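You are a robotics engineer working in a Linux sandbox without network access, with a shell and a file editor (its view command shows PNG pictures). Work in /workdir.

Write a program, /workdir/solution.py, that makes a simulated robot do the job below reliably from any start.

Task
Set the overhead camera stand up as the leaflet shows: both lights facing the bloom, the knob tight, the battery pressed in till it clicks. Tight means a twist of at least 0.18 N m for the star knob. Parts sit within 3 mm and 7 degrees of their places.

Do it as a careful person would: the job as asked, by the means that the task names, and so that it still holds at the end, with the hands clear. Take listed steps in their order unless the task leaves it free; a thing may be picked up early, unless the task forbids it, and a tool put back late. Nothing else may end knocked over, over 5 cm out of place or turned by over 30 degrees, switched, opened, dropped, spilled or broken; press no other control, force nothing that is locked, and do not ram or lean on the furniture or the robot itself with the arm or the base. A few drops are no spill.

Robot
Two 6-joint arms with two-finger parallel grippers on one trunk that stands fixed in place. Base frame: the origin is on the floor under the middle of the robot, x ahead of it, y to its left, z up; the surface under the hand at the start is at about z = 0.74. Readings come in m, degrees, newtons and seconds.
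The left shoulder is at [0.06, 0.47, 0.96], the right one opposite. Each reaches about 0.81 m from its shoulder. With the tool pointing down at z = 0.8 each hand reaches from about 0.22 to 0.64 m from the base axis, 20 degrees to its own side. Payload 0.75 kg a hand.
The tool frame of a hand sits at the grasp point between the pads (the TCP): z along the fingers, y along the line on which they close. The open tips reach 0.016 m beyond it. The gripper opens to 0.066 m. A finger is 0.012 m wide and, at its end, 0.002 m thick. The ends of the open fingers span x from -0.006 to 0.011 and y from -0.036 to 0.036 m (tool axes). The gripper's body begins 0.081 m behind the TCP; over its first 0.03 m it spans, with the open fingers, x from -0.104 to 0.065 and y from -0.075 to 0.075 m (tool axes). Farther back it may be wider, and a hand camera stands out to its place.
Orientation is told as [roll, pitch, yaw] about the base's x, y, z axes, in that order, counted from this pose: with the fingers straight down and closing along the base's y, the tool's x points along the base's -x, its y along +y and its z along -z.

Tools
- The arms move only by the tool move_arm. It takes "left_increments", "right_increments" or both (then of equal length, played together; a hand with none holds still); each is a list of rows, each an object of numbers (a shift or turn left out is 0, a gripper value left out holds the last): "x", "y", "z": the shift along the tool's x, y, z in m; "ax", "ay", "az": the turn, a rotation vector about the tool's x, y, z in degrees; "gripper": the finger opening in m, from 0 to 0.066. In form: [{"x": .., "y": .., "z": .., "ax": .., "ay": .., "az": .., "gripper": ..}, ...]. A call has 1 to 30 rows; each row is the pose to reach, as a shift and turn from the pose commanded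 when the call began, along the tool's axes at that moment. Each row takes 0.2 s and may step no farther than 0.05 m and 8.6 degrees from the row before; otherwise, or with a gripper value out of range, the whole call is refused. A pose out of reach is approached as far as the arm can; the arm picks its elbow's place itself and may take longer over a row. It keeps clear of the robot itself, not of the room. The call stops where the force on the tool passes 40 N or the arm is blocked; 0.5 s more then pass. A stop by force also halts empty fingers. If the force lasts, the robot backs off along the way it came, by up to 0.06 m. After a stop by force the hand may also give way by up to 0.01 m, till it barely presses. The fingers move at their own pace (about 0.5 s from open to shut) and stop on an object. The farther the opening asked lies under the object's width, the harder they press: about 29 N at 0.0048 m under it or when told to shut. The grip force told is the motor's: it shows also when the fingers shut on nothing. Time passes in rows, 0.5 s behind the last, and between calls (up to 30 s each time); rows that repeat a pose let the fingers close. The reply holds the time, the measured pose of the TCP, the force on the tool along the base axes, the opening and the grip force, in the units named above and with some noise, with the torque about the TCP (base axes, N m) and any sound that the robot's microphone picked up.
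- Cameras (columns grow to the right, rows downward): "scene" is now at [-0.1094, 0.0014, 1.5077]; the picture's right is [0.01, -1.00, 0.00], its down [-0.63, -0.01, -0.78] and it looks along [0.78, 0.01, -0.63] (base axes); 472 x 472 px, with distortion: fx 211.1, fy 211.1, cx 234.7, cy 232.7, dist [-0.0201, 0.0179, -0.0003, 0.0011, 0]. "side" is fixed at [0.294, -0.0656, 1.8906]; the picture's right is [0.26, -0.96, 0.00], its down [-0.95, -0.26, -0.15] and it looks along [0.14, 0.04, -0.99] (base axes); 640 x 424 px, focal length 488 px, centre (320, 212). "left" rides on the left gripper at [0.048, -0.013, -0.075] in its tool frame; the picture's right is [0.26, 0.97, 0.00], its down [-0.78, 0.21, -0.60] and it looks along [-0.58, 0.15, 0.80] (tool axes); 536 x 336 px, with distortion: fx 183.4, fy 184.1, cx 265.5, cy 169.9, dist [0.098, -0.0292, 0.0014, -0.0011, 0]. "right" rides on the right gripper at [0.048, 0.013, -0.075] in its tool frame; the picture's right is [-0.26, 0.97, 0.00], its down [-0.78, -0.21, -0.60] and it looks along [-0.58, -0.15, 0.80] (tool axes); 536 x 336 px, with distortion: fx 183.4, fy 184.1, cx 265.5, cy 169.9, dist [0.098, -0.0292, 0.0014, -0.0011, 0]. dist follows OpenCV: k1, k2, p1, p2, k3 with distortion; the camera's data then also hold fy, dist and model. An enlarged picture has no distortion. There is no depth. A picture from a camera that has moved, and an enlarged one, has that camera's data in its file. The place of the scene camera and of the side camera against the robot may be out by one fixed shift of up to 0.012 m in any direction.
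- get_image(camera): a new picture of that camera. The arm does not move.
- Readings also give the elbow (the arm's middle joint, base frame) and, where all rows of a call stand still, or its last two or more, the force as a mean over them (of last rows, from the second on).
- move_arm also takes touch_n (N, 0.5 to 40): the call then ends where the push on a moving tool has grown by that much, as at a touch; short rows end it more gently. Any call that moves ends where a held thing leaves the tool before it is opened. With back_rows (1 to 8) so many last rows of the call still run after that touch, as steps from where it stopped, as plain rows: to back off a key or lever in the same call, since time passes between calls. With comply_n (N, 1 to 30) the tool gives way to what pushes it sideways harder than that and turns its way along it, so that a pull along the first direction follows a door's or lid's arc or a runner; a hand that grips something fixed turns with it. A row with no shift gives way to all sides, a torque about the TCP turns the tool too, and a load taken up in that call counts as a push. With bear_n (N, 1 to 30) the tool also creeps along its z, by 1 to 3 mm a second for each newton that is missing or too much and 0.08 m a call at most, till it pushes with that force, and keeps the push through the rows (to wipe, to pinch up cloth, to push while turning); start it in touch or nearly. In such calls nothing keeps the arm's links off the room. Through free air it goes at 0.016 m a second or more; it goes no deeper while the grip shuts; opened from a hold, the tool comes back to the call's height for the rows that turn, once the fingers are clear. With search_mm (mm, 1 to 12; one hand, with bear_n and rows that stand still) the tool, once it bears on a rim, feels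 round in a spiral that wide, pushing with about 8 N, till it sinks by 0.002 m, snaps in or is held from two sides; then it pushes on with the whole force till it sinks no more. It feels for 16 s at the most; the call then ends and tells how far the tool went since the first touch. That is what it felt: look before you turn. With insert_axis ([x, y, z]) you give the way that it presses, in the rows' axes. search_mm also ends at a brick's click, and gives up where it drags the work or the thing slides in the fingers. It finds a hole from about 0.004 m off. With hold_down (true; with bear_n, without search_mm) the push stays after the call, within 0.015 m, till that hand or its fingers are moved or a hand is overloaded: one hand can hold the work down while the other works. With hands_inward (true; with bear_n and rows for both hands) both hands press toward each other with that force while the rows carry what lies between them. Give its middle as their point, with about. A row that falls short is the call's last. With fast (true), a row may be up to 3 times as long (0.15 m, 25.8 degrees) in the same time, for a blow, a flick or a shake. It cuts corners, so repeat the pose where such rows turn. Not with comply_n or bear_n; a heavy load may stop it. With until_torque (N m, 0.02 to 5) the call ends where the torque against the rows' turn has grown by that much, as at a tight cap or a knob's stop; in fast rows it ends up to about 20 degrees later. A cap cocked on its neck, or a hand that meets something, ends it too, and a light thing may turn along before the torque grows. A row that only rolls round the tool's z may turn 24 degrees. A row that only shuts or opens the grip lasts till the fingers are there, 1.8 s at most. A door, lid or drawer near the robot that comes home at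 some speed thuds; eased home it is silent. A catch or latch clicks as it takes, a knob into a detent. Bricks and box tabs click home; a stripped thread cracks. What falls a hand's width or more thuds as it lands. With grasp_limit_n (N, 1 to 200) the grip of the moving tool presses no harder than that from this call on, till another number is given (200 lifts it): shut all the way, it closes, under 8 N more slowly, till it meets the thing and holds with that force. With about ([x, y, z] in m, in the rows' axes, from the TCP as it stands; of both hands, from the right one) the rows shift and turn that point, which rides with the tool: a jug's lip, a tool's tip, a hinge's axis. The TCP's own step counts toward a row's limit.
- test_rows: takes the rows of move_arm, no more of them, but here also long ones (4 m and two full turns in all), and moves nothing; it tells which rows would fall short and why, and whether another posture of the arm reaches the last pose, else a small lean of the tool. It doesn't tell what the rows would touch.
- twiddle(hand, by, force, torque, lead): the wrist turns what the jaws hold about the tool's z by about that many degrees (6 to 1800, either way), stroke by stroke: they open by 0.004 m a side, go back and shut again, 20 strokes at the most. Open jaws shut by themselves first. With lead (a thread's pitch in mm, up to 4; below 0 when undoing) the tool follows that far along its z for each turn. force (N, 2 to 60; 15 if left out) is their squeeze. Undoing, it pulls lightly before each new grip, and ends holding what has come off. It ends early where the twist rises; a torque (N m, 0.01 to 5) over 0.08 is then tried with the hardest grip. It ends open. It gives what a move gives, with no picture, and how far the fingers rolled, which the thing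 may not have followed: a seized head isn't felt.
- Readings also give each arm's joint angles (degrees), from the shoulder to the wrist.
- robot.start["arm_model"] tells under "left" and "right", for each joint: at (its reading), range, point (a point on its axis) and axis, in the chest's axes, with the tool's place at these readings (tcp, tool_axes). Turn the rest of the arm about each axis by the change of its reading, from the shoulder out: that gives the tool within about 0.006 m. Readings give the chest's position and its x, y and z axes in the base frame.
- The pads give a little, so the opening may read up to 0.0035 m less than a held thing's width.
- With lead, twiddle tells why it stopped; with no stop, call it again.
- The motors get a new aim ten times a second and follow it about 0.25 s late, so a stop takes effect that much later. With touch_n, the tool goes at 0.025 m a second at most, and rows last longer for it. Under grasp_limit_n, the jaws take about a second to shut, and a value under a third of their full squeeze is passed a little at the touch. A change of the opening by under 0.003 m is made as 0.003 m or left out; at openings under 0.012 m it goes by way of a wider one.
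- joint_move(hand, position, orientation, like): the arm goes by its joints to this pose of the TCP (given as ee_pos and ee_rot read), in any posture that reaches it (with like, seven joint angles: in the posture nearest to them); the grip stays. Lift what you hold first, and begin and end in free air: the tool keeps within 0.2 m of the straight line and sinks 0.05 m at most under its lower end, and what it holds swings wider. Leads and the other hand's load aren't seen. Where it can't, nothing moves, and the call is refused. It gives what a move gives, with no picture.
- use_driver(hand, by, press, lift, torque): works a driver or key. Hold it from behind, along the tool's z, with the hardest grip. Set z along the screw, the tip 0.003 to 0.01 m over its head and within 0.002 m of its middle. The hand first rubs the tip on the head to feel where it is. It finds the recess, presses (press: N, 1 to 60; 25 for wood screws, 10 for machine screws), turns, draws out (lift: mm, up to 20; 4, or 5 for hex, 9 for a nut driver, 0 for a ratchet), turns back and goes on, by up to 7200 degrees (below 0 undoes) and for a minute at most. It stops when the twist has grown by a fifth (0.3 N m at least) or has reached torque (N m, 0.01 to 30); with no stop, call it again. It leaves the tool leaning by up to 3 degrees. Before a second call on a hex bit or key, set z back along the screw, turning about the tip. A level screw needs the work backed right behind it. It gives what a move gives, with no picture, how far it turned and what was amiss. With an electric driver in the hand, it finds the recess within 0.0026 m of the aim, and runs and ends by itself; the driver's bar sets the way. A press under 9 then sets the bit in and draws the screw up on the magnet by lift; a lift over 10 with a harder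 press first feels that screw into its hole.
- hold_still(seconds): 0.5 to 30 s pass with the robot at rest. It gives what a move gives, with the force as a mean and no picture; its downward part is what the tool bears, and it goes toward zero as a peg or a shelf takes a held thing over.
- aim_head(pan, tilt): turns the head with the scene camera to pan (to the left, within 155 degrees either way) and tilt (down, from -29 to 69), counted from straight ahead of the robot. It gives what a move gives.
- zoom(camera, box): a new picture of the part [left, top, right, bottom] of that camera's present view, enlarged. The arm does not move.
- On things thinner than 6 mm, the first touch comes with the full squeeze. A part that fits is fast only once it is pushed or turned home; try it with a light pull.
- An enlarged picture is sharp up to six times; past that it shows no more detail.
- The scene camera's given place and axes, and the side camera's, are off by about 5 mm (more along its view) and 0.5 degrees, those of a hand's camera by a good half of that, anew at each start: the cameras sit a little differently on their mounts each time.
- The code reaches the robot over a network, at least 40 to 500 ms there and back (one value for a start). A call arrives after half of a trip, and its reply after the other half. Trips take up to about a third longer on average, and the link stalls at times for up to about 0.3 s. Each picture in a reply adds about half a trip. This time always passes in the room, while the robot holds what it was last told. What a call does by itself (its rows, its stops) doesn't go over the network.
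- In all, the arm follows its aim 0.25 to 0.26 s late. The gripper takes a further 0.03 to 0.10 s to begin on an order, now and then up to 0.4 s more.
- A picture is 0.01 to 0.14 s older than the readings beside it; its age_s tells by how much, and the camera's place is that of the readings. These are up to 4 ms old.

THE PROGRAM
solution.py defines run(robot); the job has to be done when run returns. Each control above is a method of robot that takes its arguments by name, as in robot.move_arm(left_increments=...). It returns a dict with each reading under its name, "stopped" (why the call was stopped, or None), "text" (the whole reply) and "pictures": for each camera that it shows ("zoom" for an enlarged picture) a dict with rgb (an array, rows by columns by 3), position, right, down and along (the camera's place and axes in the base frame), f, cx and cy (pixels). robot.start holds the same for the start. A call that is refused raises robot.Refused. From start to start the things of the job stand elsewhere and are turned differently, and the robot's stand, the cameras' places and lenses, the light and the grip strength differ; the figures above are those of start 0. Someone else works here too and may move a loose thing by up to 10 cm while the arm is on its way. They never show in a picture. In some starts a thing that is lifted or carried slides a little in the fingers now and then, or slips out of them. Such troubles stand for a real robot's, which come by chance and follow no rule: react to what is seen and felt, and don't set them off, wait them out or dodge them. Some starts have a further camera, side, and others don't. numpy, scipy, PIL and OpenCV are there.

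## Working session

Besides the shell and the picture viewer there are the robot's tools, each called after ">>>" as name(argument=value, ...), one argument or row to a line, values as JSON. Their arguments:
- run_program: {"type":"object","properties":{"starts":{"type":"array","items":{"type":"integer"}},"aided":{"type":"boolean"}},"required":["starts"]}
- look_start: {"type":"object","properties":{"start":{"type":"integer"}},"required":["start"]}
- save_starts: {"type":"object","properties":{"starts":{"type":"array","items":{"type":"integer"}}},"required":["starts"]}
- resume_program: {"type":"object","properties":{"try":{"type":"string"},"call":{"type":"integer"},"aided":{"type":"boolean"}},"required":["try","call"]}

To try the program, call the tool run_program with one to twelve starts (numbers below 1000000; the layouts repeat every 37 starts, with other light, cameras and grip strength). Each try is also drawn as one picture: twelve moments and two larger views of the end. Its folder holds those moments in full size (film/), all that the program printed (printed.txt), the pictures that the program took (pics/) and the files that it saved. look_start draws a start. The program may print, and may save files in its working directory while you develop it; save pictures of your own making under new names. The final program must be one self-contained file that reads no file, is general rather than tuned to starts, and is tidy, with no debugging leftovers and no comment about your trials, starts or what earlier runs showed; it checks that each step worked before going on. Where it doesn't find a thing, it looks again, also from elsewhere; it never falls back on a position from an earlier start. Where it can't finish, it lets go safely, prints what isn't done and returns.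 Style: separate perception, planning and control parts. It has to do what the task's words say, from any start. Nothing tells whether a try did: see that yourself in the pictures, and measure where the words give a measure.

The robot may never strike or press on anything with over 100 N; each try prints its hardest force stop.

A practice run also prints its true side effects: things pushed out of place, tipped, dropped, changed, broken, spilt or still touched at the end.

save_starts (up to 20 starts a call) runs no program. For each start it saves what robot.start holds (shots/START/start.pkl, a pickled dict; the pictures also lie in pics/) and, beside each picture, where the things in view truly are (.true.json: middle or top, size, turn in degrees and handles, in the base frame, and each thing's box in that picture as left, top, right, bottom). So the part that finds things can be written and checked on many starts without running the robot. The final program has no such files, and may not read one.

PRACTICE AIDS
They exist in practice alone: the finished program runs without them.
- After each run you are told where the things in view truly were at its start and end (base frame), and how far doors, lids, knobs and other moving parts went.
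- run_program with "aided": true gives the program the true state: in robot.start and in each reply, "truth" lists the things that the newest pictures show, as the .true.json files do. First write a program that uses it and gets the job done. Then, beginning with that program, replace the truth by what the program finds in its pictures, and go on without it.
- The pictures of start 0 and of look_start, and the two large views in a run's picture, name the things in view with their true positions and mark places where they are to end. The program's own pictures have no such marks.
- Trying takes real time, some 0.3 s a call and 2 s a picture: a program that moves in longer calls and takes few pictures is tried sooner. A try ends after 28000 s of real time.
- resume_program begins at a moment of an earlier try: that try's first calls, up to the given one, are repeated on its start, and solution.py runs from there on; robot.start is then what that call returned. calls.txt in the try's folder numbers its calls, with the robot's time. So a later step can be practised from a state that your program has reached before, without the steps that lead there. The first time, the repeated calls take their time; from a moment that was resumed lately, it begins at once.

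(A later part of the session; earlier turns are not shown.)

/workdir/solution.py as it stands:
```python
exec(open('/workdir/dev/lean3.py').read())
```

>>> run_program(
  starts=[393,394,396,400,401,403,352,353],
  aided=true,
)

```text
start 393: the program ran to its end; ended at 2162 s after 1032 calls; force stops 0; side effects: none; picture: runs/086_start393/film.png
truly, at the start (base frame, m): camera stand base middle [0.474, -0.018, 0.762], turned 15.0 degrees; turntable plinth middle [0.305, 0.215, 0.768], turned -90.0 degrees; sample bloom middle [0.305, 0.3, 0.769], turned -90.0 degrees; mini panel light middle [0.412, -0.489, 0.756], turned 90.0 degrees; mini panel light middle [0.563, -0.443, 0.748], turned -102.0 degrees; square column middle [0.485, 0.25, 0.845], turned -90.0 degrees; boom arm middle [0.464, 0.415, 0.771], turned -1.0 degrees; counterweight middle [0.406, 0.205, 0.768], turned -122.0 degrees; cube camera middle [0.334, -0.285, 0.767], turned -90.0 degrees; microphone middle [0.262, -0.509, 0.75], turned 178.0 degrees; star knob middle [0.318, 0.433, 0.755], turned -177.0 degrees; camera battery middle [0.406, -0.403, 0.765], turned 72.0 degrees; camera gear board middle [0.4, -0.339, 0.753], turned -90.0 degrees; stand parts board middle [0.405, 0.29, 0.764], turned -90.0 degrees; camera stand leaflet middle [0.754, -0.333, 0.873], turned -96.0 degrees
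truly, at the end (base frame, m): camera stand base middle [0.366, -0.01, 0.762], turned -16.0 degrees; turntable plinth middle [0.354, -0.048, 0.76], turned 150.0 degrees; sample bloom middle [0.354, -0.048, 0.781], turned 2.0 degrees; mini panel light middle [0.446, -0.075, 0.799], turned 165.0 degrees; mini panel light middle [0.263, -0.023, 0.799], turned -16.0 degrees; square column middle [0.383, 0.052, 0.837], turned -106.0 degrees; boom arm middle [0.376, 0.026, 0.914], turned -16.0 degrees; counterweight middle [0.398, 0.106, 0.922], turned -141.0 degrees; cube camera middle [0.355, -0.049, 0.921], turned -16.0 degrees; microphone middle [0.369, 0.002, 0.931], turned 48.0 degrees; star knob middle [0.383, 0.052, 0.925], turned 173.0 degrees; camera battery middle [0.355, -0.049, 0.943], turned 165.0 degrees

start 394: the program ran to its end; ended at 1859 s after 1051 calls; force stops 0; side effects: none; picture: runs/086_start394/film.png
truly, at the start (base frame, m): camera stand base middle [0.471, 0.0, 0.762], turned 53.0 degrees; turntable plinth middle [0.305, 0.265, 0.768], turned -90.0 degrees; sample bloom middle [0.305, 0.35, 0.769], turned -90.0 degrees; mini panel light middle [0.289, -0.564, 0.787], turned 166.0 degrees; mini panel light middle [0.481, -0.466, 0.748], turned 6.0 degrees; square column middle [0.485, 0.3, 0.845], turned -90.0 degrees; boom arm middle [0.329, 0.458, 0.772], turned -64.0 degrees; counterweight middle [0.39, 0.311, 0.768], turned 137.0 degrees; cube camera middle [0.376, -0.47, 0.763], turned 92.0 degrees; microphone middle [0.33, -0.37, 0.777], turned -90.0 degrees; star knob middle [0.542, 0.253, 0.771], turned -80.0 degrees; camera battery middle [0.46, -0.334, 0.765], turned -3.0 degrees; camera gear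 board middle [0.405, -0.3, 0.753], turned -90.0 degrees; stand parts board middle [0.405, 0.34, 0.764], turned -90.0 degrees; camera stand leaflet middle [0.775, -0.216, 0.873], turned -89.0 degrees
truly, at the end (base frame, m): camera stand base middle [0.364, 0.017, 0.762], turned -25.0 degrees; turntable plinth middle [0.347, -0.018, 0.76], turned -108.0 degrees; sample bloom middle [0.347, -0.018, 0.781], turned -95.0 degrees; mini panel light middle [0.262, 0.021, 0.799], turned -25.0 degrees; mini panel light middle [0.434, -0.059, 0.799], turned 155.0 degrees; square column middle [0.391, 0.076, 0.837], turned -115.0 degrees; boom arm middle [0.38, 0.051, 0.914], turned -25.0 degrees; counterweight middle [0.415, 0.127, 0.922], turned 121.0 degrees; cube camera middle [0.347, -0.019, 0.92], turned 155.0 degrees; microphone middle [0.37, 0.028, 0.931], turned 176.0 degrees; star knob middle [0.391, 0.076, 0.925], turned 148.0 degrees; camera battery middle [0.347, -0.02, 0.943], turned 156.0 degrees

start 396: the program ran to its end; ended at 2422 s after 1153 calls; force stops 0; side effects: none; picture: runs/086_start396/film.png
truly, at the start (base frame, m): camera stand base middle [0.497, -0.082, 0.762], turned -167.0 degrees; turntable plinth middle [0.359, 0.22, 0.768], turned -89.0 degrees; sample bloom middle [0.357, 0.305, 0.769], turned -89.0 degrees; mini panel light middle [0.566, -0.283, 0.791], turned -90.0 degrees; mini panel light middle [0.445, -0.458, 0.766], turned 94.0 degrees; square column middle [0.538, 0.259, 0.845], turned -89.0 degrees; boom arm middle [0.436, 0.426, 0.77], turned 71.0 degrees; counterweight middle [0.425, 0.201, 0.768], turned 2.0 degrees; cube camera middle [0.351, -0.311, 0.765], turned 35.0 degrees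; microphone middle [0.311, -0.505, 0.75], turned 121.0 degrees; star knob middle [0.432, 0.252, 0.771], turned 174.0 degrees; camera battery middle [0.609, -0.395, 0.765], turned 73.0 degrees; camera gear board middle [0.497, -0.344, 0.753], turned -90.0 degrees; blue linen napkin middle [0.627, -0.61, 0.76], its own corners [[0.614, -0.612, 0.741], [0.555, -0.666, 0.741], [0.644, -0.642, 0.787], [0.743, -0.587, 0.741]], 16% lying open; camera stand leaflet middle [0.8, -0.264, 0.873], turned -90.0 degrees; stand parts board middle [0.457, 0.297, 0.764], turned -89.0 degrees
truly, at the end (base frame, m): camera stand base middle [0.376, -0.01, 0.762], turned -14.0 degrees; turntable plinth middle [0.367, -0.048, 0.76], turned -49.0 degrees; sample bloom middle [0.367, -0.048, 0.781], turned 16.0 degrees; mini panel light middle [0.459, -0.071, 0.799], turned 166.0 degrees; mini panel light middle [0.274, -0.027, 0.799], turned -14.0 degrees; square column middle [0.392, 0.053, 0.837], turned -14.0 degrees; boom arm middle [0.385, 0.026, 0.914], turned -14.0 degrees; counterweight middle [0.405, 0.108, 0.922], turned -78.0 degrees; cube camera middle [0.366, -0.049, 0.921], turned -14.0 degrees; microphone middle [0.379, 0.003, 0.931], turned 80.0 degrees; star knob middle [0.391, 0.053, 0.925], turned -124.0 degrees; camera battery middle [0.366, -0.049, 0.943], turned 166.0 degrees

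start 400: the program ran to its end; ended at 2777 s after 1455 calls; force stops 0; side effects: none; picture: runs/086_start400/film.png
truly, at the start (base frame, m): camera stand base middle [0.533, 0.015, 0.762], turned -11.0 degrees; turntable plinth middle [0.361, 0.401, 0.768], turned 89.0 degrees; sample bloom middle [0.396, 0.335, 0.769], turned -74.0 degrees; mini panel light middle [0.587, -0.233, 0.791], turned -90.0 degrees; mini panel light middle [0.387, -0.46, 0.748], turned 156.0 degrees; square column middle [0.582, 0.337, 0.845], turned -74.0 degrees; boom arm middle [0.462, 0.45, 0.772], turned 33.0 degrees; counterweight middle [0.523, 0.247, 0.768], turned 40.0 degrees; cube camera middle [0.452, -0.238, 0.767], turned -90.0 degrees; microphone middle [0.521, -0.459, 0.75], turned -147.0 degrees; star knob middle [0.627, 0.466, 0.755], turned 121.0 degrees; camera battery middle [0.341, -0.265, 0.747], turned -95.0 degrees; camera gear board middle [0.517, -0.293, 0.753], turned -90.0 degrees; stand parts board middle [0.494, 0.353, 0.764], turned -74.0 degrees
truly, at the end (base frame, m): camera stand base middle [0.39, -0.011, 0.761], turned -1.0 degrees; turntable plinth middle [0.39, -0.052, 0.759], turned -99.0 degrees; sample bloom middle [0.389, -0.052, 0.78], turned 176.0 degrees; mini panel light middle [0.484, -0.053, 0.799], turned 179.0 degrees; mini panel light middle [0.294, -0.049, 0.797], turned -1.0 degrees; square column middle [0.39, 0.053, 0.836], turned -91.0 degrees; boom arm middle [0.389, 0.026, 0.913], turned -1.0 degrees; counterweight middle [0.39, 0.109, 0.921], turned 24.0 degrees; cube camera middle [0.387, -0.051, 0.919], turned -1.0 degrees; microphone middle [0.388, 0.001, 0.93], turned 62.0 degrees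; star knob middle [0.389, 0.053, 0.924], turned 59.0 degrees; camera battery middle [0.387, -0.052, 0.942], turned -1.0 degrees

start 401: the program ran to its end; ended at 1743 s after 950 calls; force stops 0; side effects: none; picture: runs/086_start401/film.png
truly, at the start (base frame, m): camera stand base middle [0.518, -0.011, 0.762], turned 33.0 degrees; turntable plinth middle [0.352, 0.226, 0.768], turned -89.0 degrees; sample bloom middle [0.35, 0.311, 0.769], turned -89.0 degrees; mini panel light middle [0.347, -0.339, 0.781], turned 136.0 degrees; mini panel light middle [0.405, -0.269, 0.774], turned 32.0 degrees; square column middle [0.531, 0.263, 0.845], turned -89.0 degrees; boom arm middle [0.425, 0.387, 0.772], turned -93.0 degrees; counterweight middle [0.427, 0.227, 0.768], turned -89.0 degrees; cube camera middle [0.499, -0.465, 0.764], turned -70.0 degrees; microphone middle [0.35, -0.482, 0.751], turned -97.0 degrees; star knob middle [0.41, 0.304, 0.771], turned 10.0 degrees; camera battery middle [0.381, -0.283, 0.765], turned 132.0 degrees; camera gear board middle [0.462, -0.319, 0.753], turned -87.0 degrees; stand parts board middle [0.45, 0.302, 0.764], turned -89.0 degrees
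truly, at the end (base frame, m): camera stand base middle [0.356, -0.024, 0.762], turned -10.0 degrees; turntable plinth middle [0.35, -0.063, 0.76], turned -37.0 degrees; sample bloom middle [0.35, -0.063, 0.781], turned 106.0 degrees; mini panel light middle [0.443, -0.079, 0.799], turned 170.0 degrees; mini panel light middle [0.256, -0.047, 0.799], turned -10.0 degrees; square column middle [0.367, 0.04, 0.837], turned -99.0 degrees; boom arm middle [0.362, 0.013, 0.914], turned -10.0 degrees; counterweight middle [0.376, 0.095, 0.922], turned -100.0 degrees; cube camera middle [0.349, -0.064, 0.921], turned -9.0 degrees; microphone middle [0.358, -0.012, 0.931], turned 26.0 degrees; star knob middle [0.367, 0.04, 0.925], turned 61.0 degrees; camera battery middle [0.349, -0.064, 0.943], turned 171.0 degrees

start 403: the program ran to its end; ended at 2051 s after 1093 calls; force stops 0; side effects: none; picture: runs/086_start403/film.png
truly, at the start (base frame, m): camera stand base middle [0.556, 0.058, 0.762], turned 48.0 degrees; turntable plinth middle [0.405, 0.315, 0.768], turned -90.0 degrees; sample bloom middle [0.405, 0.4, 0.769], turned -90.0 degrees; mini panel light middle [0.618, -0.186, 0.791], turned -92.0 degrees; mini panel light middle [0.35, -0.368, 0.748], turned -103.0 degrees; square column middle [0.585, 0.35, 0.845], turned -90.0 degrees; boom arm middle [0.502, 0.47, 0.772], turned -90.0 degrees; counterweight middle [0.483, 0.36, 0.768], turned 38.0 degrees; cube camera middle [0.617, -0.385, 0.764], turned 92.0 degrees; microphone middle [0.544, -0.373, 0.75], turned 75.0 degrees; star knob middle [0.456, 0.532, 0.753], turned -7.0 degrees; camera battery middle [0.452, -0.269, 0.765], turned -89.0 degrees; camera gear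 board middle [0.545, -0.243, 0.753], turned -92.0 degrees
truly, at the end (base frame, m): camera stand base middle [0.383, 0.003, 0.761], turned -7.0 degrees; turntable plinth middle [0.378, -0.037, 0.759], turned -83.0 degrees; sample bloom middle [0.377, -0.037, 0.78], turned -68.0 degrees; mini panel light middle [0.472, -0.047, 0.799], turned 173.0 degrees; mini panel light middle [0.283, -0.026, 0.797], turned -7.0 degrees; square column middle [0.389, 0.068, 0.836], turned -96.0 degrees; boom arm middle [0.385, 0.041, 0.913], turned -7.0 degrees; counterweight middle [0.394, 0.124, 0.921], turned -6.0 degrees; cube camera middle [0.375, -0.036, 0.919], turned 173.0 degrees; microphone middle [0.382, 0.016, 0.93], turned 77.0 degrees; star knob middle [0.388, 0.068, 0.924], turned -56.0 degrees; camera battery middle [0.375, -0.036, 0.942], turned 172.0 degrees

start 352: the program ran to its end; ended at 2093 s after 1081 calls; force stops 0; side effects: none; picture: runs/086_start352/film.png
truly, at the start (base frame, m): camera stand base middle [0.471, 0.102, 0.762], turned 18.0 degrees; turntable plinth middle [0.355, 0.315, 0.768], turned -90.0 degrees; sample bloom middle [0.355, 0.4, 0.769], turned -90.0 degrees; mini panel light middle [0.548, -0.147, 0.791], turned -89.0 degrees; mini panel light middle [0.48, -0.4, 0.748], turned -48.0 degrees; square column middle [0.535, 0.35, 0.845], turned -90.0 degrees; boom arm middle [0.452, 0.47, 0.772], turned -90.0 degrees; counterweight middle [0.478, 0.535, 0.75], turned -81.0 degrees; cube camera middle [0.306, -0.164, 0.763], turned 84.0 degrees; microphone middle [0.365, -0.42, 0.75], turned -165.0 degrees; star knob middle [0.413, 0.537, 0.753], turned 57.0 degrees; camera battery middle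 [0.388, -0.231, 0.765], turned 45.0 degrees; camera gear board middle [0.479, -0.208, 0.753], turned -89.0 degrees; stand parts board middle [0.455, 0.39, 0.764], turned -90.0 degrees
truly, at the end (base frame, m): camera stand base middle [0.371, -0.014, 0.762], turned -3.0 degrees; turntable plinth middle [0.368, -0.053, 0.76], turned 20.0 degrees; sample bloom middle [0.368, -0.053, 0.781], turned -29.0 degrees; mini panel light middle [0.463, -0.059, 0.799], turned 177.0 degrees; mini panel light middle [0.274, -0.048, 0.799], turned -3.0 degrees; square column middle [0.374, 0.051, 0.837], turned -3.0 degrees; boom arm middle [0.373, 0.023, 0.914], turned -4.0 degrees; counterweight middle [0.378, 0.107, 0.922], turned 155.0 degrees; cube camera middle [0.368, -0.054, 0.92], turned 176.0 degrees; microphone middle [0.371, -0.002, 0.931], turned 64.0 degrees; star knob middle [0.374, 0.051, 0.925], turned 8.0 degrees; camera battery middle [0.368, -0.054, 0.943], turned 176.0 degrees

start 353: the program ran to its end; ended at 1939 s after 935 calls; force stops 0; side effects: none; picture: runs/086_start353/film.png
truly, at the start (base frame, m): camera stand base middle [0.54, -0.001, 0.762], turned 34.0 degrees; turntable plinth middle [0.402, 0.28, 0.768], turned -95.0 degrees; sample bloom middle [0.409, 0.365, 0.769], turned -95.0 degrees; mini panel light middle [0.479, -0.409, 0.766], turned 88.0 degrees; mini panel light middle [0.395, -0.232, 0.772], turned 136.0 degrees; square column middle [0.584, 0.301, 0.845], turned -95.0 degrees; boom arm middle [0.477, 0.478, 0.77], turned -120.0 degrees; counterweight middle [0.674, 0.315, 0.757], turned -89.0 degrees; cube camera middle [0.565, -0.427, 0.765], turned -22.0 degrees; microphone middle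 [0.356, -0.335, 0.75], turned -176.0 degrees; star knob middle [0.498, 0.244, 0.771], turned -40.0 degrees; camera battery middle [0.45, -0.304, 0.765], turned -111.0 degrees; camera gear board middle [0.521, -0.296, 0.753], turned -91.0 degrees; stand parts board middle [0.508, 0.347, 0.764], turned -95.0 degrees
truly, at the end (base frame, m): camera stand base middle [0.403, 0.006, 0.762], turned -6.0 degrees; turntable plinth middle [0.4, -0.034, 0.76], turned -68.0 degrees; sample bloom middle [0.4, -0.034, 0.781], turned 136.0 degrees; mini panel light middle [0.305, -0.024, 0.799], turned -6.0 degrees; mini panel light middle [0.494, -0.043, 0.799], turned 174.0 degrees; square column middle [0.41, 0.07, 0.837], turned -6.0 degrees; boom arm middle [0.407, 0.043, 0.914], turned -6.0 degrees; counterweight middle [0.416, 0.126, 0.922], turned 32.0 degrees; cube camera middle [0.398, -0.034, 0.92], turned -6.0 degrees; microphone middle [0.404, 0.018, 0.931], turned 72.0 degrees; star knob middle [0.41, 0.07, 0.925], turned 13.0 degrees; camera battery middle [0.398, -0.034, 0.943], turned 173.0 degrees
```

```bash
cd /workdir && cp dev/final_v6.py solution.py; for d in runs/086_*; do echo "== $d"; grep -h "\*\* lean\|\*\* Setback\|\*\* Error" $d/log.txt | cut -c6-220 | sed 's/\*\* lean//; s/  */ /g'; done
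```

```text
== runs/086_start352
1349s r0 start all [-2.8 -3.1 -1.8] [ 1.4 -3. 1.4] scene [-2.9 -3.1 -1.9] [ 1.7 -3. 1.2] true [-2.6 -2.2 -2. ] [-2.5 -3.2 -2. ] [ 1.1 -1.7 1. ] [-0.6 -2.9 1. ]
1375s r0 s4.7 d9 all [-3.1 -1.2 -0.4] [ 1. -1.2 0.8] scene [-3.1 -1.5 -0.9] [ 1.2 -1.5 0.7] true [-2.6 -1.2 -1. ] [-2.6 -1.2 -1. ] [ 1. -0.7 0. ] [-0.7 -0.9 0. ]
1401s r0 s4.9 d9 all [-2.6 -0.5 -0.1] [ 0.8 -0.5 0.5] scene [-2.3 -0.6 -0.4] [ 1.2 -0.6 0.3] true [-1.7 -0.2 0. ] [-1.7 -0.2 -1. ] [1. 0.3 0. ] [-0.8 0.1 0. ]
1426s r0 s4.5 d9 all [-2.4 -0.5 -0.1] [ 0.9 -0.5 0.5] scene [-2.4 -0.6 -0.4] [ 1.1 -0.6 0.3] true [-1.7 -0.2 0. ] [-1.7 -0.2 -1. ] [1. 0.3 0. ] [-0.8 0.1 0. ]
1451s r0 s4.5 d9 all [-1.9 -0.3 0.1] [ 0.5 -0.3 0.5] scene [-2. -0.6 -0.2] [ 0.7 -0.6 0.3] true [-0.7 -0.1 -1. ] [-0.6 -1.1 -1. ] [-0. 0.2 0. ] [-0.8 0.1 0. ]
1474s r1 start all [-3.1 -2.8 -1.5] [ 1.1 -2.7 1.4] scene [-2.7 -3. -1.9] [ 2. -3. 1.1] true [-2.5 -3.2 -2. ] [-2.5 -3.2 -2. ] [ 1.1 -1.7 1. ] [-0.6 -2.9 1. ]
1497s r1 s4.8 d12 all [-1.8 -1.8 -0.9] [ 1.1 -1.8 1. ] scene [-2. -1.5 -0.9] [ 1. -1.5 0.6] true [-1.6 -1.2 -1. ] [-1.6 -2.2 -2. ] [ 1. -0.7 1. ] [-0.7 -0.9 0. ]
1522s r1 s4.1 d12 all [-2.8 -1.2 -0.5] [ 1.2 -1.2 0.8] scene [-2.9 -1.3 -0.7] [ 1.4 -1.3 0.6] true [-2.6 -1.2 -1. ] [-2.6 -1.2 -1. ] [1. 0.3 0. ] [-0.7 -0.9 0. ]
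1544s r1 s4.7 d12 all [-2.9 -0.5 0. ] [ 1.2 -0.5 0.5] scene [-2.8 -0.6 -0.3] [ 1.5 -0.6 0.3] true [-2.7 -0.2 0. ] [-2.7 -0.2 -1. ] [1. 0.3 0. ] [-0.8 0.1 0. ]
1568s r1 s4.7 d12 all [-2.8 -1.8 -1. ] [ 1.3 -1.8 1. ] scene [-2.9 -1.5 -0.9] [ 1.5 -1.5 0.6] true [-2.6 -1.2 -1. ] [-2.6 -2.2 -2. ] [ 1. -0.7 1. ] [-0.7 -0.9 0. ]
1593s r2 start all [-2.9 -2.6 -1.2] [ 1.5 -2.5 1.3] scene [-2.8 -3. -1.8] [ 1.7 -2.9 1.1] true [-2.6 -2.2 -2. ] [-2.6 -2.2 -2. ] [ 1.1 -1.7 1. ] [-0.6 -2.9 1. ]
1616s r2 s4.7 d7 all [-2.8 -1.3 -0.6] [ 0.9 -1.3 0.8] scene [-2.7 -1.4 -0.9] [ 1.1 -1.4 0.6] true [-2.7 -0.2 -1. ] [-2.7 -0.2 -1. ] [1. 0.3 0. ] [-0.7 -0.9 0. ]
1636s r2 s4.7 d7 all [-2.7 -0.7 -0.2] [ 0.9 -0.7 0.6] scene [-2.7 -0.8 -0.4] [ 1.1 -0.8 0.4] true [-2.7 0.8 0. ] [-2.7 0.8 -1. ] [1. 0.3 0. ] [-0.8 0.1 0. ]
1657s r2 s4.6 d7 all [-1.8 -0.4 0.1] [ 0.7 -0.4 0.4] scene [-1.9 -0.4 -0.2] [ 0.8 -0.4 0.3] true [-1.7 -0.2 0. ] [-1.7 -0.2 -1. ] [-0.1 1.2 0. ] [-0.8 0.1 0. ]
1676s r2 s4.1 d7 all [-1.6 -0.4 0. ] [ 0.6 -0.4 0.5] scene [-1.4 -0.6 -0.3] [ 1. -0.6 0.3] true [-0.7 -0.1 -1. ] [-0.7 -0.1 -1. ] [-0. 0.2 0. ] [-0.8 0.1 0. ]
== runs/086_start353
1336s r0 start all [-0.1 -2.6 -1.3] [ 1.5 -2.5 1.2] scene [-0. -2.7 -1.5] [ 1.9 -2.6 1.1] true [-0.7 -3.3 -2. ] [-0.7 -3.3 -2. ] [ 1.1 -2.3 1. ] [-0.2 -2.7 1. ]
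1367s r0 s3.0 d9 all [-0.1 -1.1 -0.3] [ 1.2 -1. 0.8] scene [ 0.1 -1.4 -0.7] [ 1.7 -1.3 0.6] true [-0.8 -2.3 -1. ] [-0.8 -2.3 -2. ] [ 1. -1.3 1. ] [-0.3 -1.7 0. ]
1395s r0 s3.1 d9 all [-0.2 0.3 0.7] [0.8 0.3 0.3] scene [ 0.3 -0.2 0. ] [ 1.3 -0.2 0.2] true [-0.9 -1.3 0. ] [-0.9 -1.3 -1. ] [ 0.9 -0.3 0. ] [-0.4 -0.7 0. ]
1426s r1 start all [ 0.1 -2.5 -1.3] [ 1.6 -2.4 1.2] scene [ 0.2 -2.5 -1.4] [ 2.1 -2.4 1. ] true [-0.8 -2.3 -2. ] [-0.8 -2.3 -2. ] [ 1.1 -2.3 1. ] [-0.2 -2.7 1. ]
1453s r1 s2.9 d12 all [-0.9 0.2 0.6] [1.5 0.2 0.3] scene [-0.5 -0.7 -0.2] [ 1.8 -0.6 0.4] true [-2. -0.4 -1. ] [-2. -0.4 -1. ] [ 0.9 -0.3 0. ] [-0.4 -0.7 0. ]
1475s r1 s3.5 d12 all [-0.2 -0.6 0.1] [ 1.1 -0.6 0.6] scene [ 0.3 -1.1 -0.6] [ 1.7 -1.1 0.5] true [-0.9 -1.3 -1. ] [-0.9 -1.3 -1. ] [ 1. -1.3 0. ] [-0.3 -1.7 0. ]
1504s r2 start all [ 0.2 -2.6 -1.3] [ 1.6 -2.5 1.3] scene [ 0.3 -2.9 -1.6] [ 2. -2.8 1.1] true [-0.8 -2.3 -2. ] [-0.8 -2.3 -2. ] [ 1.1 -2.3 1. ] [ 0.8 -2.6 1. ]
1527s r2 s2.9 d7 all [-0. -0.6 0. ] [ 1.5 -0.6 0.6] scene [ 0.1 -1.5 -0.8] [ 1.6 -1.5 0.7] true [-0.9 -1.3 -1. ] [-0.9 -1.3 -1. ] [ 1. -1.3 0. ] [-0.3 -1.7 0. ]
1549s r2 s3.0 d7 all [-0.4 0.3 0.7] [1.2 0.3 0.3] scene [-0. -0.6 -0.2] [ 1.7 -0.6 0.3] true [-1. -0.3 -1. ] [-1. -0.3 -1. ] [ 0.9 -0.3 0. ] [ 0.6 -0.6 0. ]
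== runs/086_start393
1138s ** Setback: the counterweight is not where it was.
1490s r0 start all [-1.4 -3.7 -2. ] [-0.1 -3.6 1.8] scene [-1.9 -3.5 -2.2] [ 0. -3.4 1.4] true [-1.2 -3. -2. ] [-1. -4. -2.] [-0.5 -2.6 1. ] [-0.8 -3.9 1. ]
1516s r0 s3.8 d9 all [-0.2 -1.3 -0.5] [-1. -1.3 0.9] scene [-0.8 -1.8 -1.1] [-1.1 -1.7 0.8] true [ 0.4 -1.5 -1. ] [ 0.4 -1.5 -1. ] [-1.1 -0.7 -0. ] [-0.4 -1.7 -0. ]
1541s r0 s3.1 d9 all [-0.5 -0.3 0.1] [-1.2 -0.3 0.6] scene [-0.8 -1.2 -0.8] [-1.4 -1.1 0.6] true [ 0.1 -0.5 -0. ] [ 0.1 -0.5 -1. ] [-1.4 0.3 -0. ] [-0.7 -0.7 -0. ]
1568s r1 start all [-1.2 -3. -1.7] [ 0.2 -2.9 1.5] scene [-1.8 -3.5 -2.2] [-0. -3.4 1.4] true [-1.2 -3. -2. ] [-1.2 -3. -2. ] [-0.5 -2.6 1. ] [ 0.1 -3.6 1. ]
1592s r1 s3.7 d12 all [-1.7 -1. -0.2] [-0.3 -1. 0.8] scene [-2.3 -1.6 -1. ] [-0.5 -1.6 0.7] true [-0.8 -0.8 -1. ] [-0.5 -1.8 -1. ] [-1.1 -0.7 -0. ] [-0.4 -1.7 -0. ]
1615s r1 s4.0 d12 all [-0.6 -0.2 0.2] [-1.3 -0.2 0.5] scene [-1. -0.9 -0.5] [-1.4 -0.8 0.5] true [ 0.1 -0.5 -0. ] [ 0.1 -0.5 -1. ] [-1.4 0.3 -0. ] [-0.7 -0.7 -0. ]
1638s r2 start all [-1. -3.1 -1.6] [ 0.3 -3. 1.6] scene [-1.8 -3.7 -2.3] [ 0. -3.6 1.5] true [-1. -4. -2.] [-1. -4. -3.] [-0.5 -2.6 1. ] [ 0.1 -3.6 1. ]
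1660s r2 s3.6 d7 all [-0.8 -1.8 -0.9] [-0.3 -1.8 1.1] scene [-1.1 -2.6 -1.6] [-0.3 -2.5 1. ] true [-0.3 -2.7 -1. ] [-0.3 -2.7 -2. ] [-0.8 -1.6 1. ] [-0.1 -2.6 -0. ]
1681s r2 s3.5 d7 all [-1.6 -0.4 0.1] [-0.3 -0.3 0.6] scene [-2.1 -1.1 -0.6] [-0.5 -1. 0.6] true [-0.8 -0.8 -0. ] [-0.8 -0.8 -1. ] [-0.1 -0.4 -0. ] [-0.7 -0.7 -0. ]
1706s r2 s4.0 d7 all [-1. -0.2 0.2] [-0.8 -0.2 0.5] scene [-1.6 -1.2 -0.7] [-0.9 -1.1 0.5] true [ 0.1 -0.5 0. ] [ 0.1 -0.5 -1. ] [-0.9 -0.7 0. ] [-0.6 -0.7 0. ]
== runs/086_start394
1335s r0 start all [-1.2 -2.5 -1.3] [-0.4 -2.4 1.3] scene [-1.7 -3.3 -2.1] [-0.4 -3.2 1.3] true [ 1. -2.5 -2. ] [ 1. -2.5 -2. ] [ 0.2 -2.9 1. ] [-0. -3.3 1. ]
1360s r0 s3.7 d9 all [-1. -1.8 -0.9] [-0.4 -1.7 1. ] scene [-1.4 -2.6 -1.6] [-0.5 -2.5 1.1] true [ 0.6 -1.6 -1. ] [ 0.6 -1.6 -2. ] [-0.2 -2. 1. ] [ 0.4 -1.9 0. ]
1382s r0 s3.6 d9 all [-0.9 -0.8 -0.2] [-0.7 -0.8 0.7] scene [-1.1 -2.4 -1.5] [-1. -2.3 1. ] true [ 1.1 -0.3 -1. ] [ 1.5 -1.2 -1. ] [ 0.3 -0.7 0. ] [ 0.4 -1.9 0. ]
1411s r1 start all [-1. -2.7 -1.3] [-0.2 -2.6 1.4] scene [-1.5 -3.4 -2.1] [-0.2 -3.2 1.3] true [ 1. -2.5 -2. ] [ 1. -2.5 -2. ] [ 0.2 -2.9 1. ] [-0. -3.3 1. ]
1431s r1 s3.6 d12 all [-0.8 -1.7 -0.9] [-0.2 -1.6 0.9] scene [-1.3 -2.3 -1.4] [-0.5 -2.2 0.9] true [ 1.5 -1.2 -1. ] [ 0.6 -1.6 -2. ] [ 0.7 -1.6 1. ] [ 0.4 -1.9 0. ]
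1451s r1 s3.5 d12 all [-0.9 -0.6 -0.1] [-0.5 -0.6 0.7] scene [-1.5 -1.6 -0.9] [-0.8 -1.5 0.7] true [ 0.7 0.6 -1. ] [ 0.7 0.6 -1. ] [-0.1 0.2 0. ] [-0.4 -0.1 0. ]
1476s r2 start all [-1. -2.7 -1.3] [-0.2 -2.6 1.4] scene [-1.7 -3.5 -2.2] [-0.2 -3.4 1.4] true [ 1. -2.5 -2. ] [ 1.5 -3.4 -2. ] [ 0.2 -2.9 1. ] [ 0.9 -2.8 1. ]
1497s r2 s3.6 d7 all [-0.7 -1.2 -0.4] [-0.7 -1.2 0.9] scene [-1. -2.3 -1.4] [-0.8 -2.2 1. ] true [ 1.1 -0.3 -1. ] [ 1.5 -1.2 -2. ] [-0.6 -1.1 1. ] [ 0. -1. 0.]
1516s r2 s3.4 d7 all [-1.1 -1.2 -0.5] [-0.3 -1.2 0.8] scene [-1.5 -2. -1.2] [-0.6 -1.9 0.8] true [ 0.2 -0.7 -1. ] [ 0.2 -0.7 -1. ] [ 0.3 -0.7 0. ] [ 0. -1. 0.]
1536s r2 s3.7 d7 all [-1. -0.7 -0.1] [-0.4 -0.6 0.6] scene [-1.4 -1.4 -0.8] [-0.6 -1.3 0.7] true [-0.2 0.2 -1. ] [ 0.2 -0.7 -1. ] [-0.1 0.2 0. ] [-0.4 -0.1 0. ]
== runs/086_start396
 222s ** Setback: the base is not where it was.
1401s ** Setback: the microphone or its place does not show.
1543s r0 start all [-0.5 -3. -1.6] [ 1.2 -2.9 1.5] scene [-0.9 -3.2 -1.8] [ 1.2 -3.1 1.3] true [ 0.7 -2. -2. ] [ 1. -2.9 -2. ] [ 1.4 -1.4 1. ] [ 0.5 -2.2 1. ]
1564s r0 s3.3 d9 all [-0.5 -2.3 -1.1] [ 1.1 -2.2 1.2] scene [-0.7 -2.5 -1.5] [ 1.2 -2.4 1.1] true [ 0.5 -1. -1. ] [ 0.7 -2. -2. ] [ 1.1 -0.5 1. ] [ 0.2 -1.2 -0. ]
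1587s r0 s3.3 d9 all [ 0. -1.4 -0.5] [ 0.6 -1.3 1. ] scene [-0.1 -1.5 -0.8] [ 0.7 -1.5 0.8] true [ 1.5 -0.8 -1. ] [ 1.5 -0.8 -1. ] [ 0.9 0.5 -0. ] [ 0.2 -1.2 -0. ]
1611s r0 s3.0 d9 all [-0.8 -2.3 -1.1] [ 1.2 -2.2 1.3] scene [-1. -2.6 -1.5] [ 1.3 -2.5 1.1] true [ 0.7 -2. -2. ] [ 0.7 -2. -2. ] [ 1.4 -1.4 1. ] [ 0.5 -2.2 -0. ]
1634s r0 s3.5 d9 all [-0.6 -1.2 -0.4] [ 1.1 -1.2 0.9] scene [-0.5 -1.6 -0.9] [ 1.4 -1.5 0.7] true [ 0.3 -0. -1. ] [ 0.3 -0. -1. ] [ 0.9 0.5 -0. ] [ 0. -0.2 -0. ]
1659s r1 start all [-1.3 -3. -1.4] [ 0.6 -2.8 1.5] scene [-0.4 -3.3 -1.9] [ 1.4 -3.2 1.4] true [-1. -3.4 -2. ] [-1. -3.4 -2. ] [ 1.4 -1.4 1. ] [ 0.5 -2.2 1. ]
1681s r1 s3.8 d12 all [-0.3 -2. -0.9] [ 1.2 -1.9 1.1] scene [-0.4 -2.2 -1.2] [ 1.3 -2.1 1. ] true [-0.2 -2.2 -1. ] [-0.2 -2.2 -2. ] [ 1.1 -0.5 1. ] [ 0.2 -1.2 -0. ]
1707s r1 s3.2 d12 all [-1.5 -1.2 -0.4] [ 1.7 -1.2 0.8] scene [-1.3 -1.5 -0.8] [ 2. -1.5 0.7] true [-1.7 -0.5 -1. ] [-1.7 -0.5 -1. ] [ 2.1 -0.2 -0. ] [ 0. -0.2 -0. ]
1728s r1 s3.9 d12 all [-0.4 -2.7 -1.4] [ 1.1 -2.6 1.4] scene [-0.7 -3. -1.7] [ 1.1 -2.8 1.2] true [-0.2 -2.2 -2. ] [-0.2 -2.2 -2. ] [ 1.4 -1.4 1. ] [ 0.5 -2.2 1. ]
1751s r1 s3.2 d12 all [-0.3 -1.8 -0.7] [ 1.1 -1.7 1. ] scene [-0.2 -2.2 -1.2] [ 1.4 -2.1 0.9] true [-0.5 -1.2 -1. ] [-0.5 -1.2 -1. ] [ 1.1 -0.5 -0. ] [ 0.2 -1.2 -0. ]
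1776s r2 start all [-1.4 -2.9 -1.3] [ 0.7 -2.8 1.5] scene [-0.6 -3.4 -1.9] [ 1.4 -3.2 1.4] true [-1. -3.4 -2. ] [-1. -3.4 -2. ] [ 1.4 -1.4 1. ] [ 0.5 -2.2 1. ]
1799s r2 s3.8 d7 all [-0.7 -2.1 -0.9] [ 1. -2. 1.2] scene [-0.8 -2.3 -1.3] [ 1.2 -2.3 1. ] true [-1.2 -2.4 -1. ] [-1.2 -2.4 -2. ] [ 1.1 -0.5 1. ] [ 0.2 -1.2 -0. ]
1822s r2 s3.4 d7 all [-0.9 -0.7 -0.1] [ 1.2 -0.7 0.7] scene [-0.9 -0.9 -0.4] [ 1.4 -0.9 0.5] true [-0.7 -0.3 -1. ] [-0.7 -0.3 -1. ] [ 0.9 0.5 -0. ] [ 1. -0. -0.]
1843s r2 s3.6 d7 all [-0.4 -0.5 0. ] [ 1. -0.5 0.6] scene [-0.7 -0.9 -0.4] [ 1. -0.8 0.5] true [-0.7 -0.3 -0. ] [-0.7 -0.3 -1. ] [ 0.9 0.5 -0. ] [ 0. -0.2 -0. ]
== runs/086_start400
 574s ** Setback: the plinth does not go in.
 866s ** Setback: the plinth does not go in.
1262s ** Setback: the light is not where it was.
1963s r0 start all [-0.1 -2. -1.1] [ 1.6 -1.9 1. ] scene [-0.4 -2. -1.2] [ 1.6 -1.9 0.8] true [-0.4 -3.1 -2. ] [-0.2 -4.1 -3. ] [ 0.2 -2. 1. ] [-0.6 -3. 0. ]
1983s r0 s3.1 d9 all [-0.2 -0.8 -0.1] [ 1.4 -0.7 0.6] scene [-0.3 -1. -0.6] [ 1.2 -1. 0.4] true [-0.5 -2.1 -1. ] [-0.2 -2.1 -1. ] [ 0.2 -1. 0. ] [-0.6 -2. 0. ]
2001s r0 s3.1 d9 all [0.1 0.1 0.3] [1. 0. 0.2] scene [0.4 0. 0.1] [1. 0. 0.1] true [ 0.5 -1. -1. ] [-0.2 -1.1 -1. ] [ 0.1 -0. 0. ] [-0.6 -1. 0. ]
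2022s r1 start all [-0.2 -1.8 -0.9] [ 1.6 -1.8 0.9] scene [-0.2 -1.6 -0.9] [ 1.9 -1.5 0.7] true [-0.4 -3.1 -2. ] [-0.2 -3.1 -3. ] [ 0.2 -3. 1. ] [-0.6 -3. 0. ]
2040s r1 s3.1 d12 all [-0.3 -0.9 -0.3] [ 1.3 -0.9 0.7] scene [-0.4 -1. -0.6] [ 1.5 -1. 0.5] true [-0.5 -1.1 -1. ] [-0.2 -2.1 -2. ] [ 0.2 -2. 1. ] [-0.6 -2. 0. ]
2058s r1 s3.2 d12 all [-0.2 -0.2 0.2] [ 1.5 -0.2 0.4] scene [-0.1 -0.6 -0.3] [ 1.4 -0.6 0.3] true [-0.5 -1.1 -1. ] [-0.2 -1.1 -1. ] [ 0.2 -1. 0. ] [-0.6 -1. 0. ]
2077s r1 s3.1 d12 all [-0. -0.1 0.2] [ 1.3 -0.1 0.3] scene [0.1 0.1 0.1] [1.2 0.1 0.1] true [-0.5 -0.1 0. ] [-0.3 -0.1 -1. ] [ 0.1 -0. 0. ] [-0.6 -1. 0. ]
2097s r2 start all [-0.2 -2.3 -1.3] [ 1.5 -2.2 1. ] scene [-0.3 -2. -1.2] [ 1.6 -1.9 0.8] true [-0.5 -2.1 -2. ] [-0.2 -3.1 -3. ] [ 0.2 -3. 1. ] [-0.6 -3. 0. ]
2116s r2 s3.1 d7 all [ 0.4 -0.1 0.3] [ 1.2 -0.1 0.4] scene [ 0.4 -0.2 -0. ] [ 1.3 -0.2 0.2] true [-0.5 -0.1 -1. ] [-0.2 -1.1 -1. ] [-0.8 -1. 0. ] [-0.6 -1. 0. ]
== runs/086_start401
1217s r0 start all [ 0.1 -2.9 -1.6] [ 2.4 -2.8 1.3] scene [-0. -2.9 -1.7] [ 2.3 -2.8 1.2] true [-1.8 -2.9 -2. ] [-1.8 -2.9 -2. ] [-0. -2.3 1. ] [-0.4 -3.2 1. ]
1242s r0 s3.0 d9 all [-1.3 -0.1 0.3] [ 1.9 -0.1 0.4] scene [-1.2 -0.9 -0.4] [ 2. -0.9 0.5] true [-3.1 -1.1 -1. ] [-3.1 -1.1 -1. ] [ 0.6 -0.2 0. ] [-0.8 -1.2 0. ]
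1267s r0 s3.8 d9 all [-0.5 0. 0.3] [1.6 0. 0.4] scene [-0.4 -0.6 -0.2] [ 1.7 -0.6 0.4] true [-2.3 0. -1. ] [-2.1 -0.9 -1. ] [-0.4 -0.3 0. ] [-0.9 -0.2 0. ]
1299s r0 s3.3 d9 all [-0.6 0. 0.3] [1.5 0. 0.4] scene [-0.5 -0.6 -0.2] [ 1.6 -0.6 0.4] true [-2.1 -0.9 -1. ] [-2.1 -0.9 -1. ] [-0.4 -0.3 0. ] [-0.9 -0.2 0. ]
1326s r0 s3.3 d9 all [-0.5 0.4 0.5] [1.5 0.3 0.3] scene [-0.5 -0.4 -0.1] [ 1.6 -0.4 0.3] true [-2.3 0. 0. ] [-2.3 0. -1. ] [-0.4 -0.3 0. ] [-0.9 -0.2 0. ]
1358s r1 start all [-2. -2.5 -1. ] [ 0.7 -2.4 1.4] scene [-0.9 -3. -1.7] [ 1.6 -2.9 1.2] true [-1.8 -2.9 -2. ] [-2.8 -3.1 -3. ] [-0. -2.3 1. ] [-0.4 -3.2 1. ]
1382s r1 s4.2 d12 all [-0.3 -1.1 -0.4] [ 1.7 -1.1 0.8] scene [-0.3 -1.8 -1. ] [ 1.9 -1.7 0.8] true [-2. -1.9 -1. ] [-2. -1.9 -2. ] [-0.2 -1.3 1. ] [-0.6 -2.2 0. ]
1408s r1 s3.2 d12 all [ 0.4 -0.1 0.3] [ 1.1 -0.1 0.5] scene [ 0.6 -0.9 -0.4] [ 1.4 -0.9 0.5] true [-1.1 -0.8 -1. ] [-1.1 -0.8 -1. ] [-0.4 -0.3 0. ] [ 0.2 -1. 0. ]
1432s r2 start all [-1.2 -2.6 -1.2] [ 1.3 -2.5 1.4] scene [-0.3 -3. -1.7] [ 2.1 -2.9 1.2] true [-1.8 -2.9 -2. ] [-1.8 -2.9 -2. ] [-0. -2.3 1. ] [-0.4 -3.2 1. ]
1452s r2 s3.7 d7 all [-0.6 -0.5 0. ] [ 1.6 -0.5 0.6] scene [-0.4 -1.3 -0.7] [ 1.8 -1.2 0.6] true [-1.1 -0.8 -1. ] [-1.1 -0.8 -1. ] [-0.2 -1.3 0. ] [-0.8 -1.2 0. ]
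1477s r2 s3.4 d7 all [ 0.9 -0.6 0. ] [ 1. -0.5 0.6] scene [ 0.9 -0.6 -0.2] [ 1.1 -0.5 0.4] true [-0.2 -0.6 0. ] [-0.2 -0.6 -1. ] [-0.4 -0.3 0. ] [ 0. -0.1 0. ]
== runs/086_start403
1311s r0 start all [-1.5 -1.9 -0.8] [ 1.1 -1.8 1.1] scene [-1.6 -2.7 -1.6] [ 1.2 -2.7 1.1] true [-1.4 -2.6 -2. ] [-1.2 -2.6 -3. ] [-0. -2.4 1. ] [-0.5 -2.8 0. ]
1336s r0 s3.9 d9 all [-2. -0.3 0.2] [ 0.5 -0.3 0.6] scene [-2.1 -1.3 -0.7] [ 0.6 -1.3 0.6] true [-1.5 -1.6 -1. ] [-1.3 -1.6 -1. ] [-0.3 -0.4 0. ] [-0.7 -0.9 0. ]
1361s r0 s4.2 d9 all [-1.9 -0.7 -0.2] [ 0.2 -0.7 0.6] scene [-1.6 -0.9 -0.5] [ 0.4 -0.9 0.5] true [-0.7 -0.5 -1. ] [-1.4 -0.7 -1. ] [-0.4 0.6 0. ] [-0.7 -0.9 0. ]
1388s r0 s4.1 d9 all [-1.5 -0.5 0.1] [ 0.2 -0.5 0.6] scene [-1.4 -0.8 -0.4] [ 0.4 -0.7 0.4] true [-0.7 -0.5 -1. ] [-0.4 -0.5 -1. ] [-0.4 0.6 0. ] [-0.8 0.1 0. ]
1414s r0 s3.9 d9 all [-1.9 0. 0.3] [0.2 0. 0.2] scene [-1.9 -0.5 -0.2] [ 0.3 -0.5 0.2] true [-3. 0.2 -1. ] [-2.7 0.2 0. ] [0.2 0.6 0. ] [-0.5 0.2 0. ]
1435s r1 start all [-2.5 -2.2 -1.1] [ 0.4 -2.2 1.1] scene [-1.6 -2.2 -1.4] [ 1.6 -2.2 0.9] true [-2.5 -1.8 -2. ] [-2.3 -1.8 -3. ] [-0.1 -1.4 1. ] [-0.5 -2.8 0. ]
1456s r1 s4.5 d12 all [-1.8 0.1 0.3] [0.8 0. 0.3] scene [-2.4 -0.8 -0.4] [ 0.6 -0.8 0.3] true [-3. 0.2 -1. ] [-2.7 0.2 -1. ] [ 0.4 -0.4 0. ] [-0.4 -0.8 0. ]
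1479s r1 s4.1 d12 all [-1.5 0.1 0.4] [0. 0.1 0.2] scene [-1.4 -0.3 -0.1] [ 0.1 -0.3 0.2] true [-2. 0.4 0. ] [-1.7 0.4 -1. ] [0.2 0.6 0. ] [-0.5 0.2 0. ]
1502s r1 s3.9 d12 all [-2.1 -0.9 -0.2] [ 0.7 -0.9 0.7] scene [-2.3 -1.8 -1. ] [ 0.9 -1.7 0.7] true [-2.9 -0.7 -2. ] [-3.5 -1.9 -2. ] [ 0.5 -1.4 1. ] [-0.3 -1.8 0. ]
1524s r1 s4.3 d12 all [-1.8 -0.2 0.2] [ 0.7 -0.2 0.3] scene [-1.6 -0.5 -0.2] [ 0.9 -0.5 0.3] true [-3. 0.2 -1. ] [-2.7 0.2 -1. ] [ 0.4 -0.4 0. ] [-0.4 -0.8 0. ]
1547s r2 start all [-2.4 -2.1 -1. ] [ 0.2 -2. 1.1] scene [-1.7 -2.1 -1.2] [ 1.3 -2. 0.8] true [-2.8 -1.7 -2. ] [-2.5 -1.7 -3. ] [ 0.6 -2.4 1. ] [-0.2 -2.8 0. ]
1571s r2 s4.4 d7 all [-1.7 -1.1 -0.3] [ 0.1 -1. 0.7] scene [-1.3 -0.9 -0.4] [ 0.6 -0.9 0.4] true [-2. 0.4 -1. ] [-2.6 -0.7 -1. ] [-0.6 -0.5 0. ] [-0.4 -0.8 0. ]
1591s r2 s4.0 d7 all [-1.2 0.7 0.8] [0.4 0.7 0.1] scene [-1.1 0.2 0.3] [0.7 0.1 0.1] true [-2. 0.4 0. ] [-1.7 0.4 -1. ] [0.2 0.6 0. ] [-0.5 0.2 0. ]
1610s r2 s3.7 d7 all [-1.3 -0.2 0.2] [ 0.1 -0.2 0.4] scene [-1. 0.2 0.3] [0.7 0.2 0. ] true [-2. 0.4 -1. ] [-1.7 0.4 -1. ] [-0.7 0.5 0. ] [-0.5 0.2 0. ]
```

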